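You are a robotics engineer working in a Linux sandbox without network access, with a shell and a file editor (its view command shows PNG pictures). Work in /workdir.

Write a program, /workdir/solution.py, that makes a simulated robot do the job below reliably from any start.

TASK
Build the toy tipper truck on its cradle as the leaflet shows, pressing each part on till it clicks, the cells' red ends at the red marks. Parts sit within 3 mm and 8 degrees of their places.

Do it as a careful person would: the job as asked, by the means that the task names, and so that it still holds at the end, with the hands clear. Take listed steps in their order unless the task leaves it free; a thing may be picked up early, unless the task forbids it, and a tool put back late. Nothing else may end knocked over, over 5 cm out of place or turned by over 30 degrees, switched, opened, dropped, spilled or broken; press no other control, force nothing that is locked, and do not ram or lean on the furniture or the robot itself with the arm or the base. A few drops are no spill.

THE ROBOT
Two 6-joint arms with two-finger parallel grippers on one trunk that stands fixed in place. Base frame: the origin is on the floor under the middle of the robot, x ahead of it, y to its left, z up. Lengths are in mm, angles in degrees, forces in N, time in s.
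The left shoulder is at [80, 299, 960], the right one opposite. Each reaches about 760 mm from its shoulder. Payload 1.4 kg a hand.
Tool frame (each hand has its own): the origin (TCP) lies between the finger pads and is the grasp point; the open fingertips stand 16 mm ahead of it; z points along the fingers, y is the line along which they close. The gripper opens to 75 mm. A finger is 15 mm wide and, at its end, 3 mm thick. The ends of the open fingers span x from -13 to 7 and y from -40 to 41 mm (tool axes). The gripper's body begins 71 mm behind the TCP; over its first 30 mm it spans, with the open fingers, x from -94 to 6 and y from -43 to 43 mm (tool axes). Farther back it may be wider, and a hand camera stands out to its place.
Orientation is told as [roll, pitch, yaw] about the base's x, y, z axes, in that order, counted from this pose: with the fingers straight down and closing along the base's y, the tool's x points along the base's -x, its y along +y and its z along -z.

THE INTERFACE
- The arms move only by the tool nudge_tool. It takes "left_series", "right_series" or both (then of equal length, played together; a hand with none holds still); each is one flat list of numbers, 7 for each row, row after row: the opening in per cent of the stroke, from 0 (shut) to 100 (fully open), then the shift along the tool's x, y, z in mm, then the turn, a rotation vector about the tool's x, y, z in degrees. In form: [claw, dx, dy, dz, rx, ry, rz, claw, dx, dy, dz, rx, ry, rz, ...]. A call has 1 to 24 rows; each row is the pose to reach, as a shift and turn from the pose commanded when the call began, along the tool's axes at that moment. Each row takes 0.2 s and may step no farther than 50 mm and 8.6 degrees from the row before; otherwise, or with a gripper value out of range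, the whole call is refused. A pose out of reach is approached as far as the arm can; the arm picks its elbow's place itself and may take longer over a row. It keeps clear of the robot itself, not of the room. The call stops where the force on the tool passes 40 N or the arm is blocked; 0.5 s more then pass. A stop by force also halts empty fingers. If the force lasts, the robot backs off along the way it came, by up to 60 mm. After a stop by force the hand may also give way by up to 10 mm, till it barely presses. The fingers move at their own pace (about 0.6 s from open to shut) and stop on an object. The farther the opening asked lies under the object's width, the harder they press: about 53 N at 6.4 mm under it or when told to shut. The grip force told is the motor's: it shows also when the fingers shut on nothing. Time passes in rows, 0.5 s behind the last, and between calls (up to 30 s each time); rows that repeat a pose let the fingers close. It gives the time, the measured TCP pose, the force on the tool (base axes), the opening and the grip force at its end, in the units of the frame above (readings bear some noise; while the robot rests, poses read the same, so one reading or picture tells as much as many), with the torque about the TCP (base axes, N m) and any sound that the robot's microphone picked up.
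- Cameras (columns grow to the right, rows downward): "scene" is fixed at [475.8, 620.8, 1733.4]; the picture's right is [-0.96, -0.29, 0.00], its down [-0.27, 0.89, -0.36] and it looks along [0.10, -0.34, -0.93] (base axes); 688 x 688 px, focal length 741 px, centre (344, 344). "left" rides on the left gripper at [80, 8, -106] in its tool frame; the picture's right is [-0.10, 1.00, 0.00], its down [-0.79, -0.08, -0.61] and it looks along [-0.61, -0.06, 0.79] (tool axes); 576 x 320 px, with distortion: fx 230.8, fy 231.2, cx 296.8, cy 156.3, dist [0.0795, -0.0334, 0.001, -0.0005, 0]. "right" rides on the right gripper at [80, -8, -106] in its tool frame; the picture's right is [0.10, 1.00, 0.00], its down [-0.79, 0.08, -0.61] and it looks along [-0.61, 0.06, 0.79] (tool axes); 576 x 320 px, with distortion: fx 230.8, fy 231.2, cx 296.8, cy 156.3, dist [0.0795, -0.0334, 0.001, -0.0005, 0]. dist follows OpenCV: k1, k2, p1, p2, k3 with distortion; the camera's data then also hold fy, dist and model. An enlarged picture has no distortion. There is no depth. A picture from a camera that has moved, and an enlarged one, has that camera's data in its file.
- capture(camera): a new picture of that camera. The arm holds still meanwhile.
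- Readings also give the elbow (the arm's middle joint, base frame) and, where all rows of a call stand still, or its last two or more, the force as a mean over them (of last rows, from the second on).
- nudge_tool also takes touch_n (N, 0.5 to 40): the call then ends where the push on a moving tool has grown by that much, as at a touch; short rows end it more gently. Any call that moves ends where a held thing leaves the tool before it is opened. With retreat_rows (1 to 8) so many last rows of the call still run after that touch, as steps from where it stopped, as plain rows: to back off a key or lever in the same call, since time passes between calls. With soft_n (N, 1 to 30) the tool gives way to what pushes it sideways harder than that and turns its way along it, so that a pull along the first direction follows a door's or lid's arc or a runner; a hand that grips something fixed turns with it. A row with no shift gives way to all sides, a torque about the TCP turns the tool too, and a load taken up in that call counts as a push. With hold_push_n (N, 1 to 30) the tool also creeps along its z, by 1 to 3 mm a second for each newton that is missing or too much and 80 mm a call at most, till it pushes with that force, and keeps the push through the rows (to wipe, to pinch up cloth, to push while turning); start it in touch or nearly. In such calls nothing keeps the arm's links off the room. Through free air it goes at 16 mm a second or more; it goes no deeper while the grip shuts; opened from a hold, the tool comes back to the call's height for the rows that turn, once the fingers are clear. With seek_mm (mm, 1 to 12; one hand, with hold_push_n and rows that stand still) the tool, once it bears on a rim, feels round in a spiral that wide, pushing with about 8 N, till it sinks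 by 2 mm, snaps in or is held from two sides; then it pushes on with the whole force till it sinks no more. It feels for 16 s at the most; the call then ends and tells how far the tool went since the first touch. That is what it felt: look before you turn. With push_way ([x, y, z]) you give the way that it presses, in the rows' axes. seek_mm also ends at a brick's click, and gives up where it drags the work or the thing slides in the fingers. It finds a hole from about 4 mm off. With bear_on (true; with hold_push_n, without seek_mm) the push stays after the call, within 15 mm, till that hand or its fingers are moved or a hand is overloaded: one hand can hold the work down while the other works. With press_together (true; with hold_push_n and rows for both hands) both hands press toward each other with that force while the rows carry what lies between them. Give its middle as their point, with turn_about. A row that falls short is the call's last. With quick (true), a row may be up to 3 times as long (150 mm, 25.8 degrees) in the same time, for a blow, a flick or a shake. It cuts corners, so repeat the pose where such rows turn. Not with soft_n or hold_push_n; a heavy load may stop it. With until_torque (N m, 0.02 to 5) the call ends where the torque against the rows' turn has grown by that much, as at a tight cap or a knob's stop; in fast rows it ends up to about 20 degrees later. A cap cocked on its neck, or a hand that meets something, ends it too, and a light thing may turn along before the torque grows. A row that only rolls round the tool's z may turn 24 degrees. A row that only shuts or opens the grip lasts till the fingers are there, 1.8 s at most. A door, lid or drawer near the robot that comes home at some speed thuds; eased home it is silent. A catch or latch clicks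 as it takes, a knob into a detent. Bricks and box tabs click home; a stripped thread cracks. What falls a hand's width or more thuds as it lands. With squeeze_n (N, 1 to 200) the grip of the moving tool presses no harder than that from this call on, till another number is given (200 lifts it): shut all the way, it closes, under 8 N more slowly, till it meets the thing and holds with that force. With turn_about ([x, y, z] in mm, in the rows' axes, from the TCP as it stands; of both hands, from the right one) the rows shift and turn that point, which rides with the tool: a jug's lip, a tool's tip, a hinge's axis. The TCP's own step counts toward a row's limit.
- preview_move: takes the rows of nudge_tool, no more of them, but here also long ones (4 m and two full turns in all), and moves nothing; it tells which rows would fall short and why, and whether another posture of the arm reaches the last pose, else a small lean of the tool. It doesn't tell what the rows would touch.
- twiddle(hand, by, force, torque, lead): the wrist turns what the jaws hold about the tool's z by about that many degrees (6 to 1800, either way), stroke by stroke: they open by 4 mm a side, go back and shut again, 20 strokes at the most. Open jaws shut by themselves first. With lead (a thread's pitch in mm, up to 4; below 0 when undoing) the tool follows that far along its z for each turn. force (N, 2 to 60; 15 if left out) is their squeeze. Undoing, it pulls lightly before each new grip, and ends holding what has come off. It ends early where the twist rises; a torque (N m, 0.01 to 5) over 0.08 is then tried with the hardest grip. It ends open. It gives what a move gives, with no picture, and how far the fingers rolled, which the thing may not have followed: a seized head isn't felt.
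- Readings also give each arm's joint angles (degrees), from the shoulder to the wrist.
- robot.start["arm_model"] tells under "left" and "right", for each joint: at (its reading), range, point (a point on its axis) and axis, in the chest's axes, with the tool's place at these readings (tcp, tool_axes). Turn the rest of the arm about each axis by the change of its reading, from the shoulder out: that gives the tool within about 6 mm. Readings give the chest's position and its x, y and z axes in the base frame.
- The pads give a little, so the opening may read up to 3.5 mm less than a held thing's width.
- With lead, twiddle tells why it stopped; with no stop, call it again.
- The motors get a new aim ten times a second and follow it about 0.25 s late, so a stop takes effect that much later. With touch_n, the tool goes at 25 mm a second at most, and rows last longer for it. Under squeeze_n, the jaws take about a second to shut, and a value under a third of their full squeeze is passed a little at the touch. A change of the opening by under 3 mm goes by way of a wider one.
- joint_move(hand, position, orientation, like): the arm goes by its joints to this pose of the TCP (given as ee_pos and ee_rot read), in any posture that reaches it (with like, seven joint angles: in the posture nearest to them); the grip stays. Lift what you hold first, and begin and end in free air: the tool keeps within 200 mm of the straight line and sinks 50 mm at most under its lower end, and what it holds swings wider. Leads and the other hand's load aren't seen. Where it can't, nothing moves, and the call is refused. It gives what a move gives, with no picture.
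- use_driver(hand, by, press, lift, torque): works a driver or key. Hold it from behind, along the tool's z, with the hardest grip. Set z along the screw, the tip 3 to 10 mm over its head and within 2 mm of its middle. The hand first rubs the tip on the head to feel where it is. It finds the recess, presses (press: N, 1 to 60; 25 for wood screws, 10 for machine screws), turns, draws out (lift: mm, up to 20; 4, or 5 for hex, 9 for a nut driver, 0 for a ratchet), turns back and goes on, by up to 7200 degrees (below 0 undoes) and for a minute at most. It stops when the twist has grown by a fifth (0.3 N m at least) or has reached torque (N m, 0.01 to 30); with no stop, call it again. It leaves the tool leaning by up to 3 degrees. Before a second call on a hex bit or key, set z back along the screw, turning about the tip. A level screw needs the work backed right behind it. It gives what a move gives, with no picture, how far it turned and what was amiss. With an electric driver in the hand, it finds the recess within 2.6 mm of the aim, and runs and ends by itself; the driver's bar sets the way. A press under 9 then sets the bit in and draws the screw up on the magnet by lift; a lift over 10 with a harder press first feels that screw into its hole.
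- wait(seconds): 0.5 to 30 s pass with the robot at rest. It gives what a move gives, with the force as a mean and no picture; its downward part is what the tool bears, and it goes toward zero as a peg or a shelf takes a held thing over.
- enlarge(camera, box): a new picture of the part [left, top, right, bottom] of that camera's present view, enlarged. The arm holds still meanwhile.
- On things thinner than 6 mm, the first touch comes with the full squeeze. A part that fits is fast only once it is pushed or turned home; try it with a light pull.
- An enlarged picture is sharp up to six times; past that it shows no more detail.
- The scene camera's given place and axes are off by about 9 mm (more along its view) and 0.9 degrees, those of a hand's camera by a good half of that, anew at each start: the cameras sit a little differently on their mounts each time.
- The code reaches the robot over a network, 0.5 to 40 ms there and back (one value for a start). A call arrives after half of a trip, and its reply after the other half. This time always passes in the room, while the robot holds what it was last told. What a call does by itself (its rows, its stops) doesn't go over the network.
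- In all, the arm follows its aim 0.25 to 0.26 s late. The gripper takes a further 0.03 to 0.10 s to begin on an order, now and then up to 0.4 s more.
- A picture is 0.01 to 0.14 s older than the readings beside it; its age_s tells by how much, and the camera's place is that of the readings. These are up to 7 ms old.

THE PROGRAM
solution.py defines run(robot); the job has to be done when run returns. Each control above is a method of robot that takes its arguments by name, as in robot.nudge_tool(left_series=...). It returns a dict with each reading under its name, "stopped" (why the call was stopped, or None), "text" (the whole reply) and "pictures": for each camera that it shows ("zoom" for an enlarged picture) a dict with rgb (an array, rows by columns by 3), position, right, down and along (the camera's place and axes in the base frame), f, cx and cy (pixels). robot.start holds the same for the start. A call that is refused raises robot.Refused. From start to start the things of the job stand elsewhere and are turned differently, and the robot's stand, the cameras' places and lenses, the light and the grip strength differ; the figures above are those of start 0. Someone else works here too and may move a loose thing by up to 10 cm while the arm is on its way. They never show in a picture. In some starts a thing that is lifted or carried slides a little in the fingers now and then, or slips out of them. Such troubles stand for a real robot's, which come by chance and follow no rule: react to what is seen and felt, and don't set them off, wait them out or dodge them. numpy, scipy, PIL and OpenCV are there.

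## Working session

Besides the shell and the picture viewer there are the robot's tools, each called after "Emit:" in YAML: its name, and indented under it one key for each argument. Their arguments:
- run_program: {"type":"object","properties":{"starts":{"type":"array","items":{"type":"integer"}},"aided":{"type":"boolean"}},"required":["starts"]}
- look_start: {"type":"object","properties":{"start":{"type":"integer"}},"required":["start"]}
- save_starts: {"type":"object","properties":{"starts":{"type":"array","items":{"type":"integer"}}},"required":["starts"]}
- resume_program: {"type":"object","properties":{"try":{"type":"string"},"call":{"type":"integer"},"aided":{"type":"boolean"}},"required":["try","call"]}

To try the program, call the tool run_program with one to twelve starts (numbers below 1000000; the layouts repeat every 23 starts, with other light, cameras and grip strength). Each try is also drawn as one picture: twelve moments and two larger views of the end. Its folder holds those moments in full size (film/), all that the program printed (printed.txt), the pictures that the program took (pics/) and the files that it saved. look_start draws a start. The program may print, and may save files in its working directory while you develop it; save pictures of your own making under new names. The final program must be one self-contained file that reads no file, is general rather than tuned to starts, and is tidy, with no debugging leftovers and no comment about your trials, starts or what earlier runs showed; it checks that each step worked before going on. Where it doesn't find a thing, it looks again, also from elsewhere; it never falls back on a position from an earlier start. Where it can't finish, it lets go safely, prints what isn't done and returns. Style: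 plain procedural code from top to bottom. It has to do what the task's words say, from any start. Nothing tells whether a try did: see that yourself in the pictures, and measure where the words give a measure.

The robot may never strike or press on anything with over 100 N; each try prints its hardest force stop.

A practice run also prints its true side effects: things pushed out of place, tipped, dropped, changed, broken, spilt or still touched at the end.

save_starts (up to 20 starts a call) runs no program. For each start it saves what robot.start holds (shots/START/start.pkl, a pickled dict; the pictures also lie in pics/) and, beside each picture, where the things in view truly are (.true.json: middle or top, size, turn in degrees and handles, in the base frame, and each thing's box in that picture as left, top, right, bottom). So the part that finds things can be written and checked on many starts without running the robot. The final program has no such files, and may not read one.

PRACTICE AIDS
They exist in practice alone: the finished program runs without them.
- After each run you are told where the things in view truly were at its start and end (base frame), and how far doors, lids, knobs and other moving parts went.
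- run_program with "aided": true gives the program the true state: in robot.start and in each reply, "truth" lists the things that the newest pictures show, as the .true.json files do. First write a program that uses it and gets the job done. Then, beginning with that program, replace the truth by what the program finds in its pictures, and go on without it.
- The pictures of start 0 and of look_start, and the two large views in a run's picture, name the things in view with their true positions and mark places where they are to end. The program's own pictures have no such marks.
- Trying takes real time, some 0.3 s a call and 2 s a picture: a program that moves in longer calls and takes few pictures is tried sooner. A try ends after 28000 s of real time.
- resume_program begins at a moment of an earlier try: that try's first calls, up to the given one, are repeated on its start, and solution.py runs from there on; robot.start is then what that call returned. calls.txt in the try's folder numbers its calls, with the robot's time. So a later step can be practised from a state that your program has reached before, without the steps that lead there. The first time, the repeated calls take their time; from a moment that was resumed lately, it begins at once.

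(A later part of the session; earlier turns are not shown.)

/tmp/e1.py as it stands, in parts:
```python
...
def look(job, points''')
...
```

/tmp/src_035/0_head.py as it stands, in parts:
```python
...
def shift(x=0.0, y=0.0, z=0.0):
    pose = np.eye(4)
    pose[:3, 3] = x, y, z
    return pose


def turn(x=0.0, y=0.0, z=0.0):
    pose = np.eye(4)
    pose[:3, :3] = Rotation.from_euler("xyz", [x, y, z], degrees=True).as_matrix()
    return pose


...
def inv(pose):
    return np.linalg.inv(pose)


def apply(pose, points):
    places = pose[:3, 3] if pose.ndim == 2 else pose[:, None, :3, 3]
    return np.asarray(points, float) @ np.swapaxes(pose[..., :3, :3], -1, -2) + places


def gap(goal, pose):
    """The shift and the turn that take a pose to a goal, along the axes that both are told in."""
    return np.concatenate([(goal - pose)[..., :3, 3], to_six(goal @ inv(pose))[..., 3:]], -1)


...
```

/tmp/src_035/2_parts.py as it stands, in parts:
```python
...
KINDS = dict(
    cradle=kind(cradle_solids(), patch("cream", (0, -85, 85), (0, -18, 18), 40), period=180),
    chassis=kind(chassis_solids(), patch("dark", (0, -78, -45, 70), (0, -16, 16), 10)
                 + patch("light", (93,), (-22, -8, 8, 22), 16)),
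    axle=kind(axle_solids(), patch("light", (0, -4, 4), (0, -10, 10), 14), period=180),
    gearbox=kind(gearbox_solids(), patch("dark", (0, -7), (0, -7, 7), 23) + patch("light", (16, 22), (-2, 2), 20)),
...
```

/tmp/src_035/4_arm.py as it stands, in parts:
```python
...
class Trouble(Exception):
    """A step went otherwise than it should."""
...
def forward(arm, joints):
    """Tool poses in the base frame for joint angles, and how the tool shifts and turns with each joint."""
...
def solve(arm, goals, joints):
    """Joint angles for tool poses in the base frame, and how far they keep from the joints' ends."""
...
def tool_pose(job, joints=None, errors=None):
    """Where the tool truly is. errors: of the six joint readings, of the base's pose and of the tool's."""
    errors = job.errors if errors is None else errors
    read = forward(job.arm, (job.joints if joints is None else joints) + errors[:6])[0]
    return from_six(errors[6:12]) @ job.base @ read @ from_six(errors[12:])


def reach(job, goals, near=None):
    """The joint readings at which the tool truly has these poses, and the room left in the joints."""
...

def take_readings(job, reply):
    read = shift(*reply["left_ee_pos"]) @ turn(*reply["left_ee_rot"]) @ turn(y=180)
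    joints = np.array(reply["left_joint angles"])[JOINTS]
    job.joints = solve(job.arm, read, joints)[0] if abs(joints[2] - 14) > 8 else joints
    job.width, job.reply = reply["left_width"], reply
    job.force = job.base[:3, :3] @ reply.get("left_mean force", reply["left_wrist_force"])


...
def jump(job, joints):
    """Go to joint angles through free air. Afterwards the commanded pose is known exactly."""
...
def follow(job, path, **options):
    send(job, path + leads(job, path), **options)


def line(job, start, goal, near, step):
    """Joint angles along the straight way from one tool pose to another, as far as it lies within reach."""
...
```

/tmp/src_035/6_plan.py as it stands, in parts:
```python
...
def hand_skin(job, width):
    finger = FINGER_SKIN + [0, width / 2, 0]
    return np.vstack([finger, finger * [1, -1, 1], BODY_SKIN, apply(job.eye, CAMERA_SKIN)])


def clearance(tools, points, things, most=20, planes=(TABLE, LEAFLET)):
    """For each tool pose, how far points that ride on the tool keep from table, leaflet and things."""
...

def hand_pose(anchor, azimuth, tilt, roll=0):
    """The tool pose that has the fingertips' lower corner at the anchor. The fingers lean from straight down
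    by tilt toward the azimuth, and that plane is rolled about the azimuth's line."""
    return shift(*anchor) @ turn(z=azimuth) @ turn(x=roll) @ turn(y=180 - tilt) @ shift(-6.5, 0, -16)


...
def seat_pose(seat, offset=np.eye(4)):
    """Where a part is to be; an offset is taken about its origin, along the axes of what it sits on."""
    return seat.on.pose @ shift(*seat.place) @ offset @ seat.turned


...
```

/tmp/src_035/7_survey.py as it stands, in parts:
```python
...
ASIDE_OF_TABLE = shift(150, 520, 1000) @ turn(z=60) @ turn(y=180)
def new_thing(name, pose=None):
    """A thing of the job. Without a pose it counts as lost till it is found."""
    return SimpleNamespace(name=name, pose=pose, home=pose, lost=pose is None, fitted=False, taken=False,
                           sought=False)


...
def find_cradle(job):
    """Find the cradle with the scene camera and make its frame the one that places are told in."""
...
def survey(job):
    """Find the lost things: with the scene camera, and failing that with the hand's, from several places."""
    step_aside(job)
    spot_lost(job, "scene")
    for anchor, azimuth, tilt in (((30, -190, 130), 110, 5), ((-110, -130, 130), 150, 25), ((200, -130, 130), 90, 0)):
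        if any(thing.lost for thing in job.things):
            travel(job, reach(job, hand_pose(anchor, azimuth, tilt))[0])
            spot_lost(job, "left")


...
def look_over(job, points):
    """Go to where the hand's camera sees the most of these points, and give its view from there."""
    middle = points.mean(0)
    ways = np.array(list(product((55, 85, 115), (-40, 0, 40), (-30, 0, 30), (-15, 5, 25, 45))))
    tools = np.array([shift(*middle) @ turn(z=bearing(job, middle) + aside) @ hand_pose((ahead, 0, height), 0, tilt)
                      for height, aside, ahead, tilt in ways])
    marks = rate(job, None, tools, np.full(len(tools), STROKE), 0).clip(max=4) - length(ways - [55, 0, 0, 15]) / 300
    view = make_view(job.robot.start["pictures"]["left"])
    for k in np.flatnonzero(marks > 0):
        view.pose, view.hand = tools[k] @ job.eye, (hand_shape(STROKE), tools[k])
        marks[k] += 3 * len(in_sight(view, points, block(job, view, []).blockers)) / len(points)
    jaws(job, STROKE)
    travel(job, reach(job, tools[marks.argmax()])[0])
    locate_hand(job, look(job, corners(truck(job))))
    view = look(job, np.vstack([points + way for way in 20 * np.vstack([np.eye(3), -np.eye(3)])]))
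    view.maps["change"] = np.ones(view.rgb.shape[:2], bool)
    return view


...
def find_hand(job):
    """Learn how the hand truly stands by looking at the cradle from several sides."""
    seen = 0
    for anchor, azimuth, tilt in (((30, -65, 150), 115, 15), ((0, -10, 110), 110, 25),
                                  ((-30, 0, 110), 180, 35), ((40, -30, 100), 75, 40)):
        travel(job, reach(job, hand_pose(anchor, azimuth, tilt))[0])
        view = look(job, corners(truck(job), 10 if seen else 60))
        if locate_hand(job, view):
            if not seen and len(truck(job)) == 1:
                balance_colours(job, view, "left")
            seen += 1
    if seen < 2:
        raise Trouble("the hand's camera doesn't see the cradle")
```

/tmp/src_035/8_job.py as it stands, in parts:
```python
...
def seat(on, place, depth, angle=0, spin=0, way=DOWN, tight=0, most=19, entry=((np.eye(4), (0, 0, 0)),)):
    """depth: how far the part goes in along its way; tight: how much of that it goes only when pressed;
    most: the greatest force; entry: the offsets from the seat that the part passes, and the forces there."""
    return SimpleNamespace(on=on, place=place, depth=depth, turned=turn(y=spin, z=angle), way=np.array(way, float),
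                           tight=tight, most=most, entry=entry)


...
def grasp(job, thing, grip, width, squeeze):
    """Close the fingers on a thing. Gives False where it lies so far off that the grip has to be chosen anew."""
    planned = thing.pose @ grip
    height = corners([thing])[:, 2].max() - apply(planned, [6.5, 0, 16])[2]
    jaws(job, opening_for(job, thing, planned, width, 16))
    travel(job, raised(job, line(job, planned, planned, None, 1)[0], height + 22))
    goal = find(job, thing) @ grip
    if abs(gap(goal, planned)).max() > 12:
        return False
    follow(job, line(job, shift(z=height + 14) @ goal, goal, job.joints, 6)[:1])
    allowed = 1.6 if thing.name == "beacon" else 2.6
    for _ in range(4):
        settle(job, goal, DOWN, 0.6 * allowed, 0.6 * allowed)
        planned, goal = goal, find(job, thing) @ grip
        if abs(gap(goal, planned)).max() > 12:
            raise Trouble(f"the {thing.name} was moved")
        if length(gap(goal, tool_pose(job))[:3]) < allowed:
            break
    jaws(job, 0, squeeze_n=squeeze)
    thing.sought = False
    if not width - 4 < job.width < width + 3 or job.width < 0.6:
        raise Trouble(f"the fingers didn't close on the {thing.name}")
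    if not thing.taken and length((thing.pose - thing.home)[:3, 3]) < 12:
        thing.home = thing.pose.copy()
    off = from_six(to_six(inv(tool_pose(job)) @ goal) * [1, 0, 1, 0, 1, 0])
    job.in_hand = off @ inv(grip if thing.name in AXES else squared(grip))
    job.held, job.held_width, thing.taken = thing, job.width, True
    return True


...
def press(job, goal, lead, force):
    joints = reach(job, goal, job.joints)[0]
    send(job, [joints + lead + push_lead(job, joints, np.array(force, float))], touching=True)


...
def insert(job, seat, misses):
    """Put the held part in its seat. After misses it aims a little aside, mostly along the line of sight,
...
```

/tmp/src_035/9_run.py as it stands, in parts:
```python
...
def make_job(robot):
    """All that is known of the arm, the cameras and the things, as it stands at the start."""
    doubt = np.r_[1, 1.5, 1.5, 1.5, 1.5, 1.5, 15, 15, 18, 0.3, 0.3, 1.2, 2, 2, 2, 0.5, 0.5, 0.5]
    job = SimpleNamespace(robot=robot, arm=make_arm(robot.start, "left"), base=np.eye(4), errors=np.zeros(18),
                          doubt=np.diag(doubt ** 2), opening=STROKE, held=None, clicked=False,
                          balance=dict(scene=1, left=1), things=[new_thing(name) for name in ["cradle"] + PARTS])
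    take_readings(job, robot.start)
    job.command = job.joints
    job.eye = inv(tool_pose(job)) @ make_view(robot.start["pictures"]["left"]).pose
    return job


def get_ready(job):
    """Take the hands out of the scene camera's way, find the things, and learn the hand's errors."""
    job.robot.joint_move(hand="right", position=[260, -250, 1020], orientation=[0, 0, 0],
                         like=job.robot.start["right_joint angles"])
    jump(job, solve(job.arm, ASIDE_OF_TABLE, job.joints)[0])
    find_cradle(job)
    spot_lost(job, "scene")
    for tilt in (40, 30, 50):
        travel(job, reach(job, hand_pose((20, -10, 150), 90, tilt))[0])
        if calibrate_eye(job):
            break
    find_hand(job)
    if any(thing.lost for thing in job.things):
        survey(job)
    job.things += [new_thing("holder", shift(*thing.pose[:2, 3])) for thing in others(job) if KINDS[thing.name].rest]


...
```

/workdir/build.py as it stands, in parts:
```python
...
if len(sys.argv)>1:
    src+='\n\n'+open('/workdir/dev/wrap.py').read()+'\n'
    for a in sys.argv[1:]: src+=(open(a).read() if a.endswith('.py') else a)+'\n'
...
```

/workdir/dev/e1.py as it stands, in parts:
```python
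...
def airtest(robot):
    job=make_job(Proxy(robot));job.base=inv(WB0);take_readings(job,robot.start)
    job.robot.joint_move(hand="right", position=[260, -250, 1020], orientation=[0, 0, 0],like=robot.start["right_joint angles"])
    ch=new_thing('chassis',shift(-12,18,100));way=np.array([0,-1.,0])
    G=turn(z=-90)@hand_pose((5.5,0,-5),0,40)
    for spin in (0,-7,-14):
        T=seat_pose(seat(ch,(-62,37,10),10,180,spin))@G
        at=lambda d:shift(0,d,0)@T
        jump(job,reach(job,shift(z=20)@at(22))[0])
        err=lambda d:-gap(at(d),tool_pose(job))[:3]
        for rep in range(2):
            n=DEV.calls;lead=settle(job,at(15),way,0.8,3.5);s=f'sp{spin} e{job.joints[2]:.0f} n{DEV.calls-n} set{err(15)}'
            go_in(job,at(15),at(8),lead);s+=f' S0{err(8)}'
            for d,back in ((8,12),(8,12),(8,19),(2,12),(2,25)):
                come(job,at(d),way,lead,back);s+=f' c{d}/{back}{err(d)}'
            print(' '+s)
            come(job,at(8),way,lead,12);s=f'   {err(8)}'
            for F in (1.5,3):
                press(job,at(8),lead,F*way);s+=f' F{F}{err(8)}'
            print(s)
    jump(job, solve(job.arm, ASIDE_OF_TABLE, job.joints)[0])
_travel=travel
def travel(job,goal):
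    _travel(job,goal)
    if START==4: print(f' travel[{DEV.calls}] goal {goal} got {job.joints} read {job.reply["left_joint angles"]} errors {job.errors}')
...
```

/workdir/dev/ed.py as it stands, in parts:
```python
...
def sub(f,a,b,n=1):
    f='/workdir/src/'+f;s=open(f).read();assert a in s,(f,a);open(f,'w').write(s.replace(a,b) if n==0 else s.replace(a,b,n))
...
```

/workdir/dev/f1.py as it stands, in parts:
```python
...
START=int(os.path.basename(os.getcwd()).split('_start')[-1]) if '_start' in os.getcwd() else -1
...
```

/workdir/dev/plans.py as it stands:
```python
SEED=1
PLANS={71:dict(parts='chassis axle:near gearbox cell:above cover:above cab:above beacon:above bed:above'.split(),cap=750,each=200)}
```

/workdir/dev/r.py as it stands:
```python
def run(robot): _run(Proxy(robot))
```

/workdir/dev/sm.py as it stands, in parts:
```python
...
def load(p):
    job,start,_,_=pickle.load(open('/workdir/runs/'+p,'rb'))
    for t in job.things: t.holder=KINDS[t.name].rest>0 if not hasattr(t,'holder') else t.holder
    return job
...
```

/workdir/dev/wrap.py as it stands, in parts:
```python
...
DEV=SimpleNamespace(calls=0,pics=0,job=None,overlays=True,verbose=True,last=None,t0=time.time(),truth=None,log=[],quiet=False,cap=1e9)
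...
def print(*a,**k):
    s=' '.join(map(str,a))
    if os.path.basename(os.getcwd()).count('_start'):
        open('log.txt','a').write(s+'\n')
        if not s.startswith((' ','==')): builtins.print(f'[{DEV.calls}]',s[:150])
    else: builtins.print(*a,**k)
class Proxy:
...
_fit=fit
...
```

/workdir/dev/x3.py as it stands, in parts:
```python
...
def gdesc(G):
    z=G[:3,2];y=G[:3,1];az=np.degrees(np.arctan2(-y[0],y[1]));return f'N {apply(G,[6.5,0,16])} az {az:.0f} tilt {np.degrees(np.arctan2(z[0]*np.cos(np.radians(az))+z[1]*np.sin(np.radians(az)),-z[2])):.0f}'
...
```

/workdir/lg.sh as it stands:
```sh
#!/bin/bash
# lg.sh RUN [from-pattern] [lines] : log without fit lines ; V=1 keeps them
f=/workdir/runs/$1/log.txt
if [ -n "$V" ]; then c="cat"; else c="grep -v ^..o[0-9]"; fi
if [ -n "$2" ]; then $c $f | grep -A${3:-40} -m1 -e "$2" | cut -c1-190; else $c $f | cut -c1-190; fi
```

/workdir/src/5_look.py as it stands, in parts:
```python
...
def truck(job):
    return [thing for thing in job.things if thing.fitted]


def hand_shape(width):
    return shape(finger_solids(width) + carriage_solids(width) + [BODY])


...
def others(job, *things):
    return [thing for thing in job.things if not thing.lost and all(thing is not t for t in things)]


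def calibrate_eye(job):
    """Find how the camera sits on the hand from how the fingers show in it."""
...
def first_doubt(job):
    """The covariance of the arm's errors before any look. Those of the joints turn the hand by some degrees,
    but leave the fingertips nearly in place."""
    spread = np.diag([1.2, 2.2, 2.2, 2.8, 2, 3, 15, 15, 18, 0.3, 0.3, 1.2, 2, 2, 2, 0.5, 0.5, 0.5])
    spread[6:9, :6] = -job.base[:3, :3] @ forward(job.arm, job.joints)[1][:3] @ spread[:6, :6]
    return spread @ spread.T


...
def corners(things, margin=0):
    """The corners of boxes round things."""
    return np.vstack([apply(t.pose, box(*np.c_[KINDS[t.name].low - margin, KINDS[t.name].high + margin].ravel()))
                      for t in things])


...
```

```bash
cd /workdir; cat > /tmp/e.py <<'E'
import sys;sys.path.insert(0,'/workdir/dev')
from ed import *
sub('4_arm.py','def take_readings(','''def joints_for(job, goal, near=None):
    joints, room = reach(job, goal, near)
    if room < -3.5:
        raise Trouble("the hand can't reach there")
    return joints


def take_readings(''')
sub('8_job.py','joints = reach(job, goal, job.joints)[0]','joints = joints_for(job, goal, job.joints)')
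sub('8_job.py','line(job, planned, planned, None, 1)[0]','joints_for(job, planned)')
sub('6_plan.py','def hand_pose(','''def hover(job, goal):
    """Travel to a tool pose, or to one as much nearer to the shoulder as the elbow needs to stay well bent."""
    toward = apply(job.base, job.arm.points[0]) - goal[:3, 3]
    goals = np.array([shift(*share * toward) @ goal for share in np.arange(0, 0.2, 0.01)])
    travel(job, joints_for(job, goals[reach(job, goals)[1].clip(max=10).argmax()]))


def hand_pose(''')
sub('7_survey.py','travel(job, reach(job, hand_pose(anchor, azimuth, tilt))[0])','hover(job, hand_pose(anchor, azimuth, tilt))',0)
sub('7_survey.py','travel(job, reach(job, tools[marks.argmax()])[0])','travel(job, joints_for(job, tools[marks.argmax()]))')
sub('9_run.py','travel(job, reach(job, hand_pose((20, -10, 150), 90, tilt))[0])','hover(job, hand_pose((20, -10, 150), 90, tilt))')
sub('9_run.py','    doubt = np.r_[1, 1.5, 1.5, 1.5, 1.5, 1.5, 15, 15, 18, 0.3, 0.3, 1.2, 2, 2, 2, 0.5, 0.5, 0.5]\n','')
sub('9_run.py','doubt=np.diag(doubt ** 2)','doubt=np.zeros((18, 18))')
sub('7_survey.py','''    seen = 0
    for anchor, azimuth, tilt in (((30, -65, 150), 115, 15), ((0, -10, 110), 110, 25),
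                                  ((-30, 0, 110), 180, 35), ((40, -30, 100), 75, 40)):''','''    job.errors, job.doubt, seen = np.zeros(18), first_doubt(job), 0
    for anchor, azimuth, tilt in (((40, -80, 150), 115, 15), ((40, -30, 100), 75, 40),
                                  ((0, -10, 110), 110, 25), ((-15, -5, 110), 180, 35)):''')
E
python3 /tmp/e.py
python3 - <<'E'
s=open('/workdir/dev/e1.py').read()
s=s.replace("shift(-12,18,100)","shift(2,-3,100)").replace("        at=lambda d","        if reach(job,shift(0,30,0)@T)[1]<0: continue\n        at=lambda d")
s=s[:s.index('_travel=')]+'''
def elbowtest(robot):
    job=make_job(Proxy(robot))
    job.robot.joint_move(hand="right", position=[260, -250, 1020], orientation=[0, 0, 0],like=robot.start["right_joint angles"])
    jump(job, solve(job.arm, ASIDE_OF_TABLE, job.joints)[0]);find_cradle(job)
    hover(job, hand_pose((20, -10, 150), 90, 40));calibrate_eye(job);find_hand(job)
    print(' errors',job.errors)
    DEV.verbose=False
    for q in ([12,50,52,58,86,-8],[12,55,42,63,86,-8],[12,59,34,67,86,-8],[12,62,29,69,86,-8],[12,64,25,71,86,-8],[12,66,21,73,86,-8],[12,67,18,75,86,-8],[12,55,42,63,86,-8],[12,52,42,75,86,-8],[12,50,42,86,86,-8],
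              [16,58,42,58,118,54],[16,63,32,63,118,54],[16,66,26,66,118,54],[16,68,21,69,118,54]):
        follow(job,np.array([q],float));view=look(job,corners(truck(job),60))
        T=tool_pose(job);T0=inv(WB0)@forward(job.arm,job.joints)[0];Tp=T
        for k in range(2):
            view.pose=T@job.eye;view.blockers=[(hand_shape(22),T)]
            R=max((_fit([(KINDS['cradle'].form,view)],np.eye(4),s,shift(*T[:3,3])) for s in ((6,6,6,3,3,3),(3,3,3,1,1,1),(12,12,12,2,2,2))),key=lambda r:r.share)
            T=inv(R.pose)@T
        print(f' q {job.joints} at {T0[:3,3]} share {R.share:.2f} read->true {gap(T,T0)} model->true {gap(T,Tp)}')
    jump(job, solve(job.arm, ASIDE_OF_TABLE, job.joints)[0])
def run(robot):
    if START in (4,6): elbowtest(robot)
    else: DEV.verbose=False;airtest(robot)
'''
open('/workdir/dev/e1.py','w').write(s)
E
python3 build.py dev/x3.py dev/plans.py dev/f1.py dev/r.py dev/e1.py; cat > /tmp/a.py <<'E'
exec(open('/workdir/dev/sm.py').read())
WB0=shift(601,175.8,748)@turn(z=-135)
job=load('035_start2/ck_ready.pkl');print(job.arm.limits)
for q in ([12,50,52,58,86,-8],[12,59,34,67,86,-8],[12,67,18,75,86,-8],[12,52,42,75,86,-8],[12,50,42,86,86,-8],[16,58,42,58,118,54],[16,68,21,69,118,54]):
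    T=inv(WB0)@forward(job.arm,np.array(q,float))[0];print(gdesc(T),clearance(T[None],hand_skin(job,22),others(job),200))
job.errors*=0;job.base=inv(WB0)
G=turn(z=-90)@hand_pose((5.5,0,-5),0,40)
for spin in (0,-7,-14):
    T=seat_pose(seat(new_thing('chassis',shift(2,-3,100)),(-62,37,10),10,180,spin))@G
    print(reach(job,T),reach(job,shift(0,30,0)@T),clearance((shift(0,30,0)@T)[None],hand_skin(job,75),others(job),200))
E
python3 /tmp/a.py
```

```text
[[-148.  -88.    2.  -88.    2. -118.]
 [ 173.  118.  175.   88.  178.  118.]]
N [ 19.  -35.3 131.6] az 114 tilt 20 yz -0.02 [84.7]
N [  8.2 -18.7 137.2] az 114 tilt 20 yz -0.02 [90.1]
N [  4.  -12.2 138.4] az 114 tilt 20 yz -0.02 [91.9]
N [ 40.  -67.7 156.3] az 114 tilt 11 yz -0.04 [115.5]
N [  66.3 -108.2  175.3] az 115 tilt 3 yz -0.06 [147.9]
N [-21.7  -1.7 121.8] az 178 tilt 35 yz -0.05 [75.3]
N [-28.    9.7 128.5] az 178 tilt 35 yz -0.05 [82.4]
(array([  5.6,  70.6,  24.3,  52.2,  65.9, -32.2]), array(2.3)) (array([  7.5,  74.1,  18. ,  61.1,  67.1, -30.5]), array(-99.)) [43.3]
(array([  7.2,  60.3,  45.1,  37.9,  71.3, -34.1]), array(23.1)) (array([  9.1,  77. ,  18. ,  53.3,  72.5, -32.5]), array(-99.)) [40.8]
(array([  8.9,  54.9,  56.9,  28. ,  76.8, -36.3]), array(34.9)) (array([ 10.7,  64.3,  39.1,  36.1,  77.9, -34.9]), array(17.1)) [38.4]
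```

```bash
cd /workdir; sed -i 's/shift(2,-3,100)/shift(4,-7,100)/; s/for spin in (0,-7,-14)/for spin in (-7,-14)/; s/shift(0,30,0)@T)\[1\]<0/shift(0,22,0)@T)[1]<0/; s/reach(job,shift(z=20)@at(22))\[0\]/joints_for(job,shift(z=10)@at(15))/; s/for rep in range(2)/for rep in range(3)/' dev/e1.py; python3 build.py dev/x3.py dev/plans.py dev/f1.py dev/r.py dev/e1.py
```

```text
(no output)
```

Emit:
run_program:
  starts: [4,6,7,10]
  aided: true

```text
start 4: the program crashed; ended at 60 s after 40 calls; force stops 0; side effects: none; picture: runs/037_start4/film.png
truly, at the start (base frame, mm): truck chassis middle [536.0, 224.0, 765.0], turned -136.0 degrees; drive gearbox middle [508.0, 350.0, 759.0], turned -57.0 degrees; front axle middle [394.0, 270.0, 755.0], turned -53.0 degrees; truck wheel middle [439.0, 73.0, 776.0], turned -135.0 degrees; truck wheel middle [382.0, 17.0, 776.0], turned -135.0 degrees; truck wheel middle [482.0, 30.0, 776.0], turned -135.0 degrees; truck wheel middle [425.0, -26.0, 776.0], turned -135.0 degrees; pen cell middle [365.0, 169.0, 761.0], turned -135.0 degrees; pen cell middle [393.0, 142.0, 761.0], turned -135.0 degrees; battery cover middle [584.0, 433.0, 758.0], turned -148.0 degrees; truck cab middle [638.0, 331.0, 776.0], turned -133.0 degrees; roof beacon middle [687.0, 364.0, 756.0], turned -105.0 degrees; tipper bed middle [751.0, 303.0, 769.0], turned -145.0 degrees
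truly, at the end (base frame, mm): truck chassis middle [536.0, 224.0, 765.0], turned -136.0 degrees; drive gearbox middle [508.0, 350.0, 759.0], turned -57.0 degrees; front axle middle [394.0, 270.0, 755.0], turned -53.0 degrees; truck wheel middle [439.0, 73.0, 776.0], turned -135.0 degrees; truck wheel middle [382.0, 17.0, 776.0], turned -135.0 degrees; truck wheel middle [482.0, 30.0, 776.0], turned -135.0 degrees; truck wheel middle [425.0, -26.0, 776.0], turned -135.0 degrees; pen cell middle [365.0, 169.0, 761.0], turned -135.0 degrees; pen cell middle [393.0, 142.0, 761.0], turned -135.0 degrees; battery cover middle [584.0, 433.0, 758.0], turned -148.0 degrees; truck cab middle [638.0, 331.0, 776.0], turned -133.0 degrees; roof beacon middle [687.0, 364.0, 756.0], turned -105.0 degrees; tipper bed middle [751.0, 303.0, 769.0], turned -145.0 degrees; truck leaflet middle [760.0, 94.0, 881.0], turned -135.0 degrees; toy motor middle [788.0, -66.0, 758.0], turned -151.0 degrees; toy motor middle [721.0, -130.0, 758.0], turned -134.0 degrees
Traceback (most recent call last):
  File "solution.py", line 2165, in run
    if START in (4,6): elbowtest(robot)
                       ~~~~~~~~~^^^^^^^
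  File "solution.py", line 2156, in elbowtest
    follow(job,np.array([q],float));view=look(job,corners(truck(job),60))
    ~~~~~~^^^^^^^^^^^^^^^^^^^^^^^^^
  File "solution.py", line 785, in follow
    send(job, path + leads(job, path), **options)
    ~~~~^^^^^^^^^^^^^^^^^^^^^^^^^^^^^^^^^^^^^^^^^
  File "solution.py", line 737, in send
    check_reply(job, touching)
    ~~~~~~~~~~~^^^^^^^^^^^^^^^
  File "solution.py", line 756, in check_reply
    raise Trouble(job.reply["stopped"])
<run_path>.Trouble: stopped in row 5 (left hand): the arm was blocked; the commanded pose is now the measured one

start 6: the program ran to its end; ended at 78 s after 54 calls; force stops 0; side effects: none; picture: runs/037_start6/film.png
truly, at the start (base frame, mm): truck chassis middle [530.0, 243.0, 765.0], turned -131.0 degrees; drive gearbox middle [512.0, 375.0, 759.0], turned -45.0 degrees; front axle middle [462.0, 280.0, 755.0], turned -53.0 degrees; truck wheel middle [439.0, 73.0, 776.0], turned -135.0 degrees; truck wheel middle [382.0, 17.0, 776.0], turned -135.0 degrees; truck wheel middle [482.0, 30.0, 776.0], turned -135.0 degrees; truck wheel middle [425.0, -26.0, 776.0], turned -135.0 degrees; pen cell middle [365.0, 169.0, 761.0], turned -135.0 degrees; pen cell middle [393.0, 142.0, 761.0], turned -135.0 degrees; battery cover middle [620.0, 428.0, 758.0], turned -134.0 degrees; truck cab middle [684.0, 371.0, 776.0], turned -135.0 degrees; roof beacon middle [745.0, 457.0, 756.0], turned -105.0 degrees; tipper bed middle [786.0, 348.0, 769.0], turned -139.0 degrees
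truly, at the end (base frame, mm): truck chassis middle [530.0, 243.0, 765.0], turned -131.0 degrees; drive gearbox middle [512.0, 375.0, 759.0], turned -45.0 degrees; front axle middle [462.0, 280.0, 755.0], turned -53.0 degrees; truck wheel middle [439.0, 73.0, 776.0], turned -135.0 degrees; truck wheel middle [382.0, 17.0, 776.0], turned -135.0 degrees; truck wheel middle [482.0, 30.0, 776.0], turned -135.0 degrees; truck wheel middle [425.0, -26.0, 776.0], turned -135.0 degrees; pen cell middle [365.0, 169.0, 761.0], turned -135.0 degrees; pen cell middle [393.0, 142.0, 761.0], turned -135.0 degrees; battery cover middle [620.0, 428.0, 758.0], turned -134.0 degrees; truck cab middle [684.0, 371.0, 776.0], turned -135.0 degrees; roof beacon middle [745.0, 457.0, 756.0], turned -105.0 degrees; tipper bed middle [786.0, 348.0, 769.0], turned -139.0 degrees

start 7: the program ran to its end; ended at 136 s after 84 calls; force stops 0; side effects: none; picture: runs/037_start7/film.png
truly, at the start (base frame, mm): truck chassis middle [536.0, 240.0, 765.0], turned -124.0 degrees; drive gearbox middle [516.0, 360.0, 759.0], turned -44.0 degrees; front axle middle [391.0, 256.0, 755.0], turned -57.0 degrees; truck wheel middle [439.0, 73.0, 776.0], turned -135.0 degrees; truck wheel middle [382.0, 17.0, 776.0], turned -135.0 degrees; truck wheel middle [482.0, 30.0, 776.0], turned -135.0 degrees; truck wheel middle [425.0, -26.0, 776.0], turned -135.0 degrees; pen cell middle [365.0, 169.0, 761.0], turned -135.0 degrees; pen cell middle [384.0, 133.0, 761.0], turned -135.0 degrees; battery cover middle [602.0, 432.0, 758.0], turned -159.0 degrees; truck cab middle [692.0, 377.0, 776.0], turned -142.0 degrees; roof beacon middle [740.0, 452.0, 756.0], turned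 -157.0 degrees; tipper bed middle [745.0, 309.0, 769.0], turned -134.0 degrees
truly, at the end (base frame, mm): truck chassis middle [536.0, 240.0, 765.0], turned -124.0 degrees; drive gearbox middle [516.0, 360.0, 759.0], turned -44.0 degrees; front axle middle [391.0, 256.0, 755.0], turned -57.0 degrees; truck wheel middle [439.0, 73.0, 776.0], turned -135.0 degrees; truck wheel middle [382.0, 17.0, 776.0], turned -135.0 degrees; truck wheel middle [482.0, 30.0, 776.0], turned -135.0 degrees; truck wheel middle [425.0, -26.0, 776.0], turned -135.0 degrees; pen cell middle [365.0, 169.0, 761.0], turned -135.0 degrees; pen cell middle [384.0, 133.0, 761.0], turned -135.0 degrees; battery cover middle [602.0, 432.0, 758.0], turned -159.0 degrees; truck cab middle [692.0, 377.0, 776.0], turned -142.0 degrees; roof beacon middle [740.0, 452.0, 756.0], turned -157.0 degrees; tipper bed middle [745.0, 309.0, 769.0], turned -134.0 degrees

start 10: the program ran to its end; ended at 128 s after 80 calls; force stops 0; side effects: none; picture: runs/037_start10/film.png
truly, at the start (base frame, mm): truck chassis middle [547.0, 250.0, 765.0], turned -134.0 degrees; drive gearbox middle [493.0, 334.0, 759.0], turned -35.0 degrees; front axle middle [412.0, 257.0, 755.0], turned -60.0 degrees; truck wheel middle [439.0, 73.0, 776.0], turned -135.0 degrees; truck wheel middle [382.0, 17.0, 776.0], turned -135.0 degrees; truck wheel middle [482.0, 30.0, 776.0], turned -135.0 degrees; truck wheel middle [425.0, -26.0, 776.0], turned -135.0 degrees; pen cell middle [365.0, 169.0, 761.0], turned -135.0 degrees; pen cell middle [393.0, 142.0, 761.0], turned -135.0 degrees; battery cover middle [630.0, 446.0, 758.0], turned -140.0 degrees; truck cab middle [674.0, 365.0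, 776.0], turned -138.0 degrees; roof beacon middle [738.0, 422.0, 756.0], turned -107.0 degrees; tipper bed middle [759.0, 314.0, 769.0], turned -141.0 degrees
truly, at the end (base frame, mm): truck chassis middle [547.0, 250.0, 765.0], turned -134.0 degrees; drive gearbox middle [493.0, 334.0, 759.0], turned -35.0 degrees; front axle middle [412.0, 257.0, 755.0], turned -60.0 degrees; truck wheel middle [439.0, 73.0, 776.0], turned -135.0 degrees; truck wheel middle [382.0, 17.0, 776.0], turned -135.0 degrees; truck wheel middle [482.0, 30.0, 776.0], turned -135.0 degrees; truck wheel middle [425.0, -26.0, 776.0], turned -135.0 degrees; pen cell middle [365.0, 169.0, 761.0], turned -135.0 degrees; pen cell middle [393.0, 142.0, 761.0], turned -135.0 degrees; battery cover middle [630.0, 446.0, 758.0], turned -140.0 degrees; truck cab middle [674.0, 365.0, 776.0], turned -138.0 degrees; roof beacon middle [738.0, 422.0, 756.0], turned -107.0 degrees; tipper bed middle [759.0, 314.0, 769.0], turned -141.0 degrees
```

```bash
cd /workdir; for s in 4 6; do V=1 ./lg.sh 037_start$s; done; cat runs/037_start{7,10}/log.txt | sed 's/  */ /g'
```

```text
  o001 find_cradle share 0.48 n 848 d [-1.3  1.6  6.8  0.   0.   0. ] 1.1s
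  o002 calibrate_eye share 0.59 n 1577 d [ 4.9 -0.6 -6.2  0.4 -0.   0. ] 2.0s
  o003 locate_hand share 0.46 n 362 d [ -5.8  14.1 -18.   -4.   -3.3  -0.9] 0.8s
  o004 locate_hand share 0.48 n 521 d [-5.5  7.7  2.  -0.3 -0.2  0.1] 0.5s
  o005 locate_hand share 0.46 n 513 d [-2.1  6.2  0.5  0.1  0.1 -0.2] 0.4s
  o006 locate_hand share 0.48 n 475 d [ 0.6 -2.7 -0.4 -0.7 -0.1  0.1] 0.7s
 errors [  0.    3.8  -5.3  -4.5   0.6   1.2  28.7 -51.1  18.7  -0.    0.   -0.2  -1.2  -2.4  -0.8  -0.    0.3   0.1]
 q [12.1 50.3 52.2 58.  86.  -7.9] at [ 19.8 -35.2 145. ] share 0.50 read->true [7.3 4.2 8.2 3.9 3.1 1.4] model->true [ 0.1  3.7 -0.5 -0.7 -0.1 -0.1]
 q [12.  55.4 40.3 64.3 86.2 -8. ] at [ 11.7 -24.5 156.7] share 0.52 read->true [ 5.7  7.3 13.3  5.9  4.3  1.6] model->true [-2.6  8.6  5.4  1.3  1.1  0.1]
 q [12.  59.7 33.4 68.1 85.9 -8. ] at [  9.8 -21.1 150.7] share 0.53 read->true [ 5.8  6.  16.3  6.2  4.6  1.5] model->true [-3.1  8.4  9.6  1.6  1.4  0.1]
 q [11.9 62.9 28.8 70.5 86.1 -8. ] at [  7.9 -20.5 142.5] share 0.51 read->true [ 6.4  4.1 18.7  6.3  4.3  1.1] model->true [-3.   7.3 12.9  1.7  1.1 -0.4]
 q [12.2 68.2 20.4 75.  85.8 -8. ] at [ 10.3 -17.7 133.3] share 0.51 read->true [ 3.2  3.5 23.6  7.3  5.1  1.4] model->true [-7.2  8.1 19.1  2.7  1.9  0. ]
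 q [11.9 66.6 16.2 74.9 86.2 -8.2] at [ -0.9  -8.1 168.3] share 0.50 read->true [ 18.4 -13.9  -3.    3.5   2.5   1.1] model->true [  7.7  -8.6 -10.   -1.1  -0.6  -0.4]
 q [12.1 71.1 16.1 78.  85.7 -8. ] at [ 11.9 -21.2 126.1] share 0.49 read->true [ 18.7 -19.6 -27.3  -1.8  -0.3   1.4] model->true [  7.9 -14.2 -30.7  -6.3  -3.7   0.1]
  [40] stopped in row 5 (left hand): the arm was blocked; the commanded pose is now the measured one
  o001 find_cradle share 0.46 n 870 d [ 0.1  3.2  3.8  0.   0.  -0. ] 1.0s
  o002 calibrate_eye share 0.59 n 1510 d [-7.3 -0.8  5.1 -0.2 -0.3  0.5] 1.8s
  o003 locate_hand share 0.54 n 476 d [-12.6 -15.8 -11.8  -1.4  -2.6  -2.3] 0.6s
  o004 locate_hand share 0.53 n 545 d [-2.8  3.3 -0.2 -0.  -0.4  0.2] 0.4s
  o005 locate_hand share 0.55 n 575 d [-0.5  2.1  1.6  0.1  0.1 -0.1] 0.5s
  o006 locate_hand share 0.52 n 328 d [-1.1 -0.7  0.5 -0.1  0.1  0. ] 0.3s
 errors [-0.6  0.6  0.6 -4.   1.6  0.6 28.7  6.7 16.  -0.   0.   0.5 -0.5  0.1 -0.3  0.1  0.3 -0. ]
 q [11.9 50.2 52.1 57.8 86.  -8. ] at [ 17.9 -34.6 146.4] share 0.50 read->true [6.6 3.9 6.2 1.2 2.8 1.2] model->true [ 1.8  1.9  0.6 -0.1  0.4  0. ]
 q [12.1 55.6 40.7 63.8 86.3 -8.3] at [ 11.  -24.  152.7] share 0.50 read->true [5.9 4.1 6.4 1.3 2.6 1.2] model->true [ 1.2  1.8  0.9 -0.1  0.3  0. ]
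 q [12.  58.6 34.8 66.5 86.1 -8. ] at [  7.7 -18.7 154.1] share 0.52 read->true [7.1 3.5 5.4 1.1 2.7 1.2] model->true [ 2.5  1.1 -0.1 -0.3  0.3 -0. ]
 q [12.  63.2 26.9 70.3 86.  -8. ] at [  5.  -13.9 149.7] share 0.53 read->true [7.2 3.6 7.9 1.7 3.3 1.4] model->true [2.7 1.1 2.5 0.4 0.9 0.2]
 q [12.  64.2 25.3 71.2 86.1 -7.9] at [  4.9 -14.2 147.5] share 0.53 read->true [8.3 1.3 5.  1.3 2.8 1.2] model->true [ 3.8 -1.2 -0.2  0.   0.4 -0. ]
 q [12.  67.5 20.2 74.4 86.1 -8. ] at [  5.7 -15.6 140.7] share 0.53 read->true [ 5.3  6.6 16.8  3.1  4.1  1.3] model->true [ 0.9  4.1 11.9  1.8  1.6  0.1]
 q [11.9 65.7 18.9 74.6 85.8 -8.3] at [  2.8 -11.7 163.3] share 0.54 read->true [10.  -0.3  2.6  0.8  2.5  1.1] model->true [ 5.7 -3.1 -3.  -0.5  0.1 -0.1]
 q [12.2 53.2 43.6 61.1 85.9 -7.9] at [ 11.5 -19.9 162. ] share 0.50 read->true [ 20.8 -24.5 -26.9  -3.6  -0.5   1.1] model->true [ 16.1 -26.8 -32.9  -4.9  -2.9  -0.1]
 q [12.  52.4 41.1 75.7 86.1 -8.1] at [ 37.6 -65.3 173.5] share 0.53 read->true [6.1 4.1 3.6 1.  3.  1.1] model->true [ 1.8  1.2 -0.1 -0.2  0.5  0.2]
 q [11.9 49.8 41.6 87.1 85.9 -7.6] at [  65.  -106.1  195.2] share 0.56 read->true [3.3 5.1 2.4 0.9 3.2 0.5] model->true [-0.8  2.   0.7 -0.3  0.5 -0.3]
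 q [ 15.9  58.2  42.7  57.7 117.8  53.8] at [-17.8  -4.7 132.7] share 0.48 read->true [4.  2.1 8.4 2.6 2.2 1.2] model->true [-1.8  0.6  0.5  0.4 -0.2  0. ]
 q [ 16.   64.6  30.   65.  117.9  53.9] at [-20.5   2.  133.9] share 0.46 read->true [ 1.   9.  17.2  4.3  4.6  1.7] model->true [-4.6  7.2  9.6  2.1  2.3  0.6]
 q [ 15.9  68.1  23.7  68.1 117.8  53.8] at [-22.3   4.8 131.2] share 0.48 read->true [ 1.5  2.  13.9  4.1  2.2  1.2] model->true [-4.   0.   6.4  2.  -0.1  0.1]
 q [ 15.9  67.4  20.7  69.8 117.9  54.1] at [-24.    7.1 151.6] share 0.52 read->true [ 5.4  2.4 11.8  4.1  3.8  1.2] model->true [-0.1  0.3  3.8  1.9  1.5  0.1]
 go_in[9] off [0.4 1.8 3.3] 
 sp-7 e39 n6 set[-1. -1.1 -0.6] S0[0.4 1.8 3.3] c8/12[ 0.9 -0.9 -1.3] c8/12[ 0.9 -0.4 -1.7] c8/19[0.5 1.7 1.1] c2/12[-0.3 0.4 3.3] c2/25[-0.8 0.2 3.4]
 [ 0.4 -0.1 1.3] F1.5[ 0. -6.5 -1.5] F3[ -1.9 -14.1 -4. ]
 go_in[21] off [-1. -0.6 1. ] 
 sp-7 e39 n3 set[ 0.5 -0.7 -0.4] S0[-1. -0.6 1. ] c8/12[ 0.3 -1. 0.6] c8/12[ 0.3 -0.9 -2. ] c8/19[0.6 0.4 2.1] c2/12[0.2 0.1 0.1] c2/25[-0.1 2.3 3.6]
 [-0.2 -1.1 -3.4] F1.5[-1.2 -6.8 -4.3] F3[ -4. -14.8 -3.9]
 go_in[36] off [1. 0.5 2. ] 
 sp-7 e38 n6 set[-0.5 0.8 1.9] S0[1. 0.5 2. ] c8/12[ 1.3 0.1 -1.1] c8/12[0.8 0.9 0.9] c8/19[ 1.1 0.1 -0.7] c2/12[-0.7 0.5 2.5] c2/25[0.5 1.5 5.5]
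 [0.1 0.9 1.2] F1.5[-0.1 -7.2 -2.1] F3[ -3.2 -13.9 -1.6]
 go_in[51] off [0.1 1.4 1.9] 
 sp-14 e51 n5 set[-1.3 0.3 -0.5] S0[0.1 1.4 1.9] c8/12[ 1.4 -0.4 -1.9] c8/12[ 1.2 0.3 -2.7] c8/19[ 0.2 0.1 -1.4] c2/12[-0.5 1.2 1.4] c2/25[0.1 1.7 3.4]
 [-1. 0.2 0.4] F1.5[-0.8 -6.1 -3.9] F3[ -0.9 -14.7 -9.9]
 go_in[63] off [-0.3 0.3 1.1] 
 sp-14 e52 n3 set[-0.6 -0.2 0.4] S0[-0.3 0.3 1.1] c8/12[-0.3 0.6 1.1] c8/12[ 0.6 -0.4 -0.9] c8/19[ 0.6 -0.3 -1.1] c2/12[-0.4 -0.7 1. ] c2/25[-0.1 1.1 3.3]
 [-1. -0.4 -1. ] F1.5[-1.9 -6.2 -3.4] F3[ -3.7 -14. -7.8]
 go_in[75] off [-0.2 0.4 1.6] 
 sp-14 e52 n3 set[ 0.1 -0.4 -0.3] S0[-0.2 0.4 1.6] c8/12[ 0.4 -0.2 0.6] c8/12[-1. 0.6 1.1] c8/19[ 0.5 -1. -1.6] c2/12[-0.3 0.1 1.3] c2/25[-1.5 0.8 2.9]
 [-1.2 -0.2 -0.3] F1.5[-1.5 -6. -2.4] F3[ -3.1 -14.9 -6.8]
 go_in[6] off [0.3 1.8 1.8] 
 sp-7 e38 n3 set[-0.2 -0. -0.2] S0[0.3 1.8 1.8] c8/12[ 0.7 1.9 -0.1] c8/12[ 2.3 0.3 -2.9] c8/19[ 1.8 0.2 -0.3] c2/12[-0.5 1.5 1.3] c2/25[0.3 2.2 3.3]
 [-1. 0.3 1.1] F1.5[-1.4 -5.1 -2.2] F3[ -3.7 -12.1 -5.2]
 go_in[18] off [-0.7 0.4 2.8] 
 sp-7 e38 n3 set[ 0.3 0.3 -0.5] S0[-0.7 0.4 2.8] c8/12[ 0. -0.4 0.1] c8/12[ 0.4 -0.9 -1.2] c8/19[-0.6 -0.5 1.9] c2/12[0. 0.6 3.4] c2/25[0.2 1.4 5.1]
 [-1.1 -0.9 0.3] F1.5[-0.9 -6.3 -1. ] F3[ -2.9 -15.6 -4.2]
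 go_in[31] off [-0.8 0.6 2.3] 
 sp-7 e38 n4 set[0.6 1.2 0.2] S0[-0.8 0.6 2.3] c8/12[ 0.4 -0.4 -0.9] c8/12[-1.1 -0.2 0.4] c8/19[-0.4 -0.3 1.1] c2/12[0.3 0.5 3.4] c2/25[-0.6 0.5 3.8]
 [-1.4 -1. 0.1] F1.5[-0.5 -7.2 -2.5] F3[ -3.2 -14.7 -4.9]
 go_in[45] off [0.4 0.9 1.6] 
 sp-14 e52 n4 set[ 0.4 -0.6 -0.9] S0[0.4 0.9 1.6] c8/12[0.3 0.1 0.1] c8/12[0.9 0.1 0.4] c8/19[ 1.8 -0.4 -2.7] c2/12[0.4 1. 1. ] c2/25[0.7 0.4 3. ]
 [-1. -0.5 -0.4] F1.5[-0.7 -5.5 -3.2] F3[ -2.8 -13.7 -7. ]
 go_in[58] off [-0.8 -0. 1.3] 
 sp-14 e52 n4 set[-0.5 -0.4 0.2] S0[-0.8 -0. 1.3] c8/12[-1. -0.9 0.6] c8/12[-0.9 -0.9 0.2] c8/19[ 0. -1.8 -1.3] c2/12[-0.9 0.6 1.8] c2/25[0.6 0.8 2.5]
 [-1.1 -2.6 -0.8] F1.5[-0.9 -8.4 -3.5] F3[ -4.2 -15. -5.6]
 go_in[71] off [-1.1 0.6 0.9] 
 sp-14 e51 n4 set[-0.8 -0.5 -1. ] S0[-1.1 0.6 0.9] c8/12[-1.1 -0.7 -0.2] c8/12[-0.8 -0.9 -0.2] c8/19[-0.3 -0.9 -1.4] c2/12[-1.1 0.5 1. ] c2/25[-0.8 1.2 3.1]
 [-2.7 -0.2 -0.7] F1.5[-2.1 -5.7 -2.5] F3[ -4.5 -14.8 -7.4]
```

```bash
cd /workdir; ls; wc -l src/*.py dev/*.py; cat build.py
```

```text
build.py
dev
lg.sh
m.sh
mont.py
pics
runs
shots
solution.py
src
start0
v
    73 src/0_head.py
    99 src/1_shapes.py
   196 src/2_parts.py
   267 src/3_see.py
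   194 src/4_arm.py
   141 src/5_look.py
   259 src/6_plan.py
   276 src/7_survey.py
   340 src/8_job.py
    59 src/9_run.py
     8 dev/b1.py
    12 dev/b2.py
    28 dev/b3.py
    57 dev/ba.py
    27 dev/base0.py
    38 dev/cal0.py
    21 dev/d1.py
    26 dev/d2.py
    36 dev/dd.py
    49 dev/e1.py
   331 dev/e1x.py
    59 dev/e2.py
    49 dev/e3.py
     6 dev/ed.py
    52 dev/f1.py
   272 dev/geo.py
     7 dev/h0.py
    15 dev/h1.py
    24 dev/h2.py
    54 dev/h3.py
    18 dev/h4.py
    25 dev/h5.py
    14 dev/h6.py
    30 dev/j0.py
    64 dev/j1.py
     9 dev/j2.py
    77 dev/j3.py
    37 dev/kin0.py
    79 dev/models.py
    10 dev/o1.py
     9 dev/o2.py
    17 dev/o3.py
     2 dev/plans.py
    64 dev/pm.py
     1 dev/r.py
    12 dev/r1.py
     8 dev/sh.py
    11 dev/sm.py
    22 dev/t1.py
    38 dev/w1.py
    67 dev/wrap.py
    30 dev/x1.py
    26 dev/x2.py
    84 dev/x3.py
  3829 total
import sys,glob
src=''.join(open(f).read() for f in sorted(glob.glob('/workdir/src/*.py')))
if len(sys.argv)>1:
    src+='\n\n'+open('/workdir/dev/wrap.py').read()+'\n'
    for a in sys.argv[1:]: src+=(open(a).read() if a.endswith('.py') else a)+'\n'
open('/workdir/solution.py','w').write(src.rstrip()+'\n')
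compile(src,'s','exec')
```

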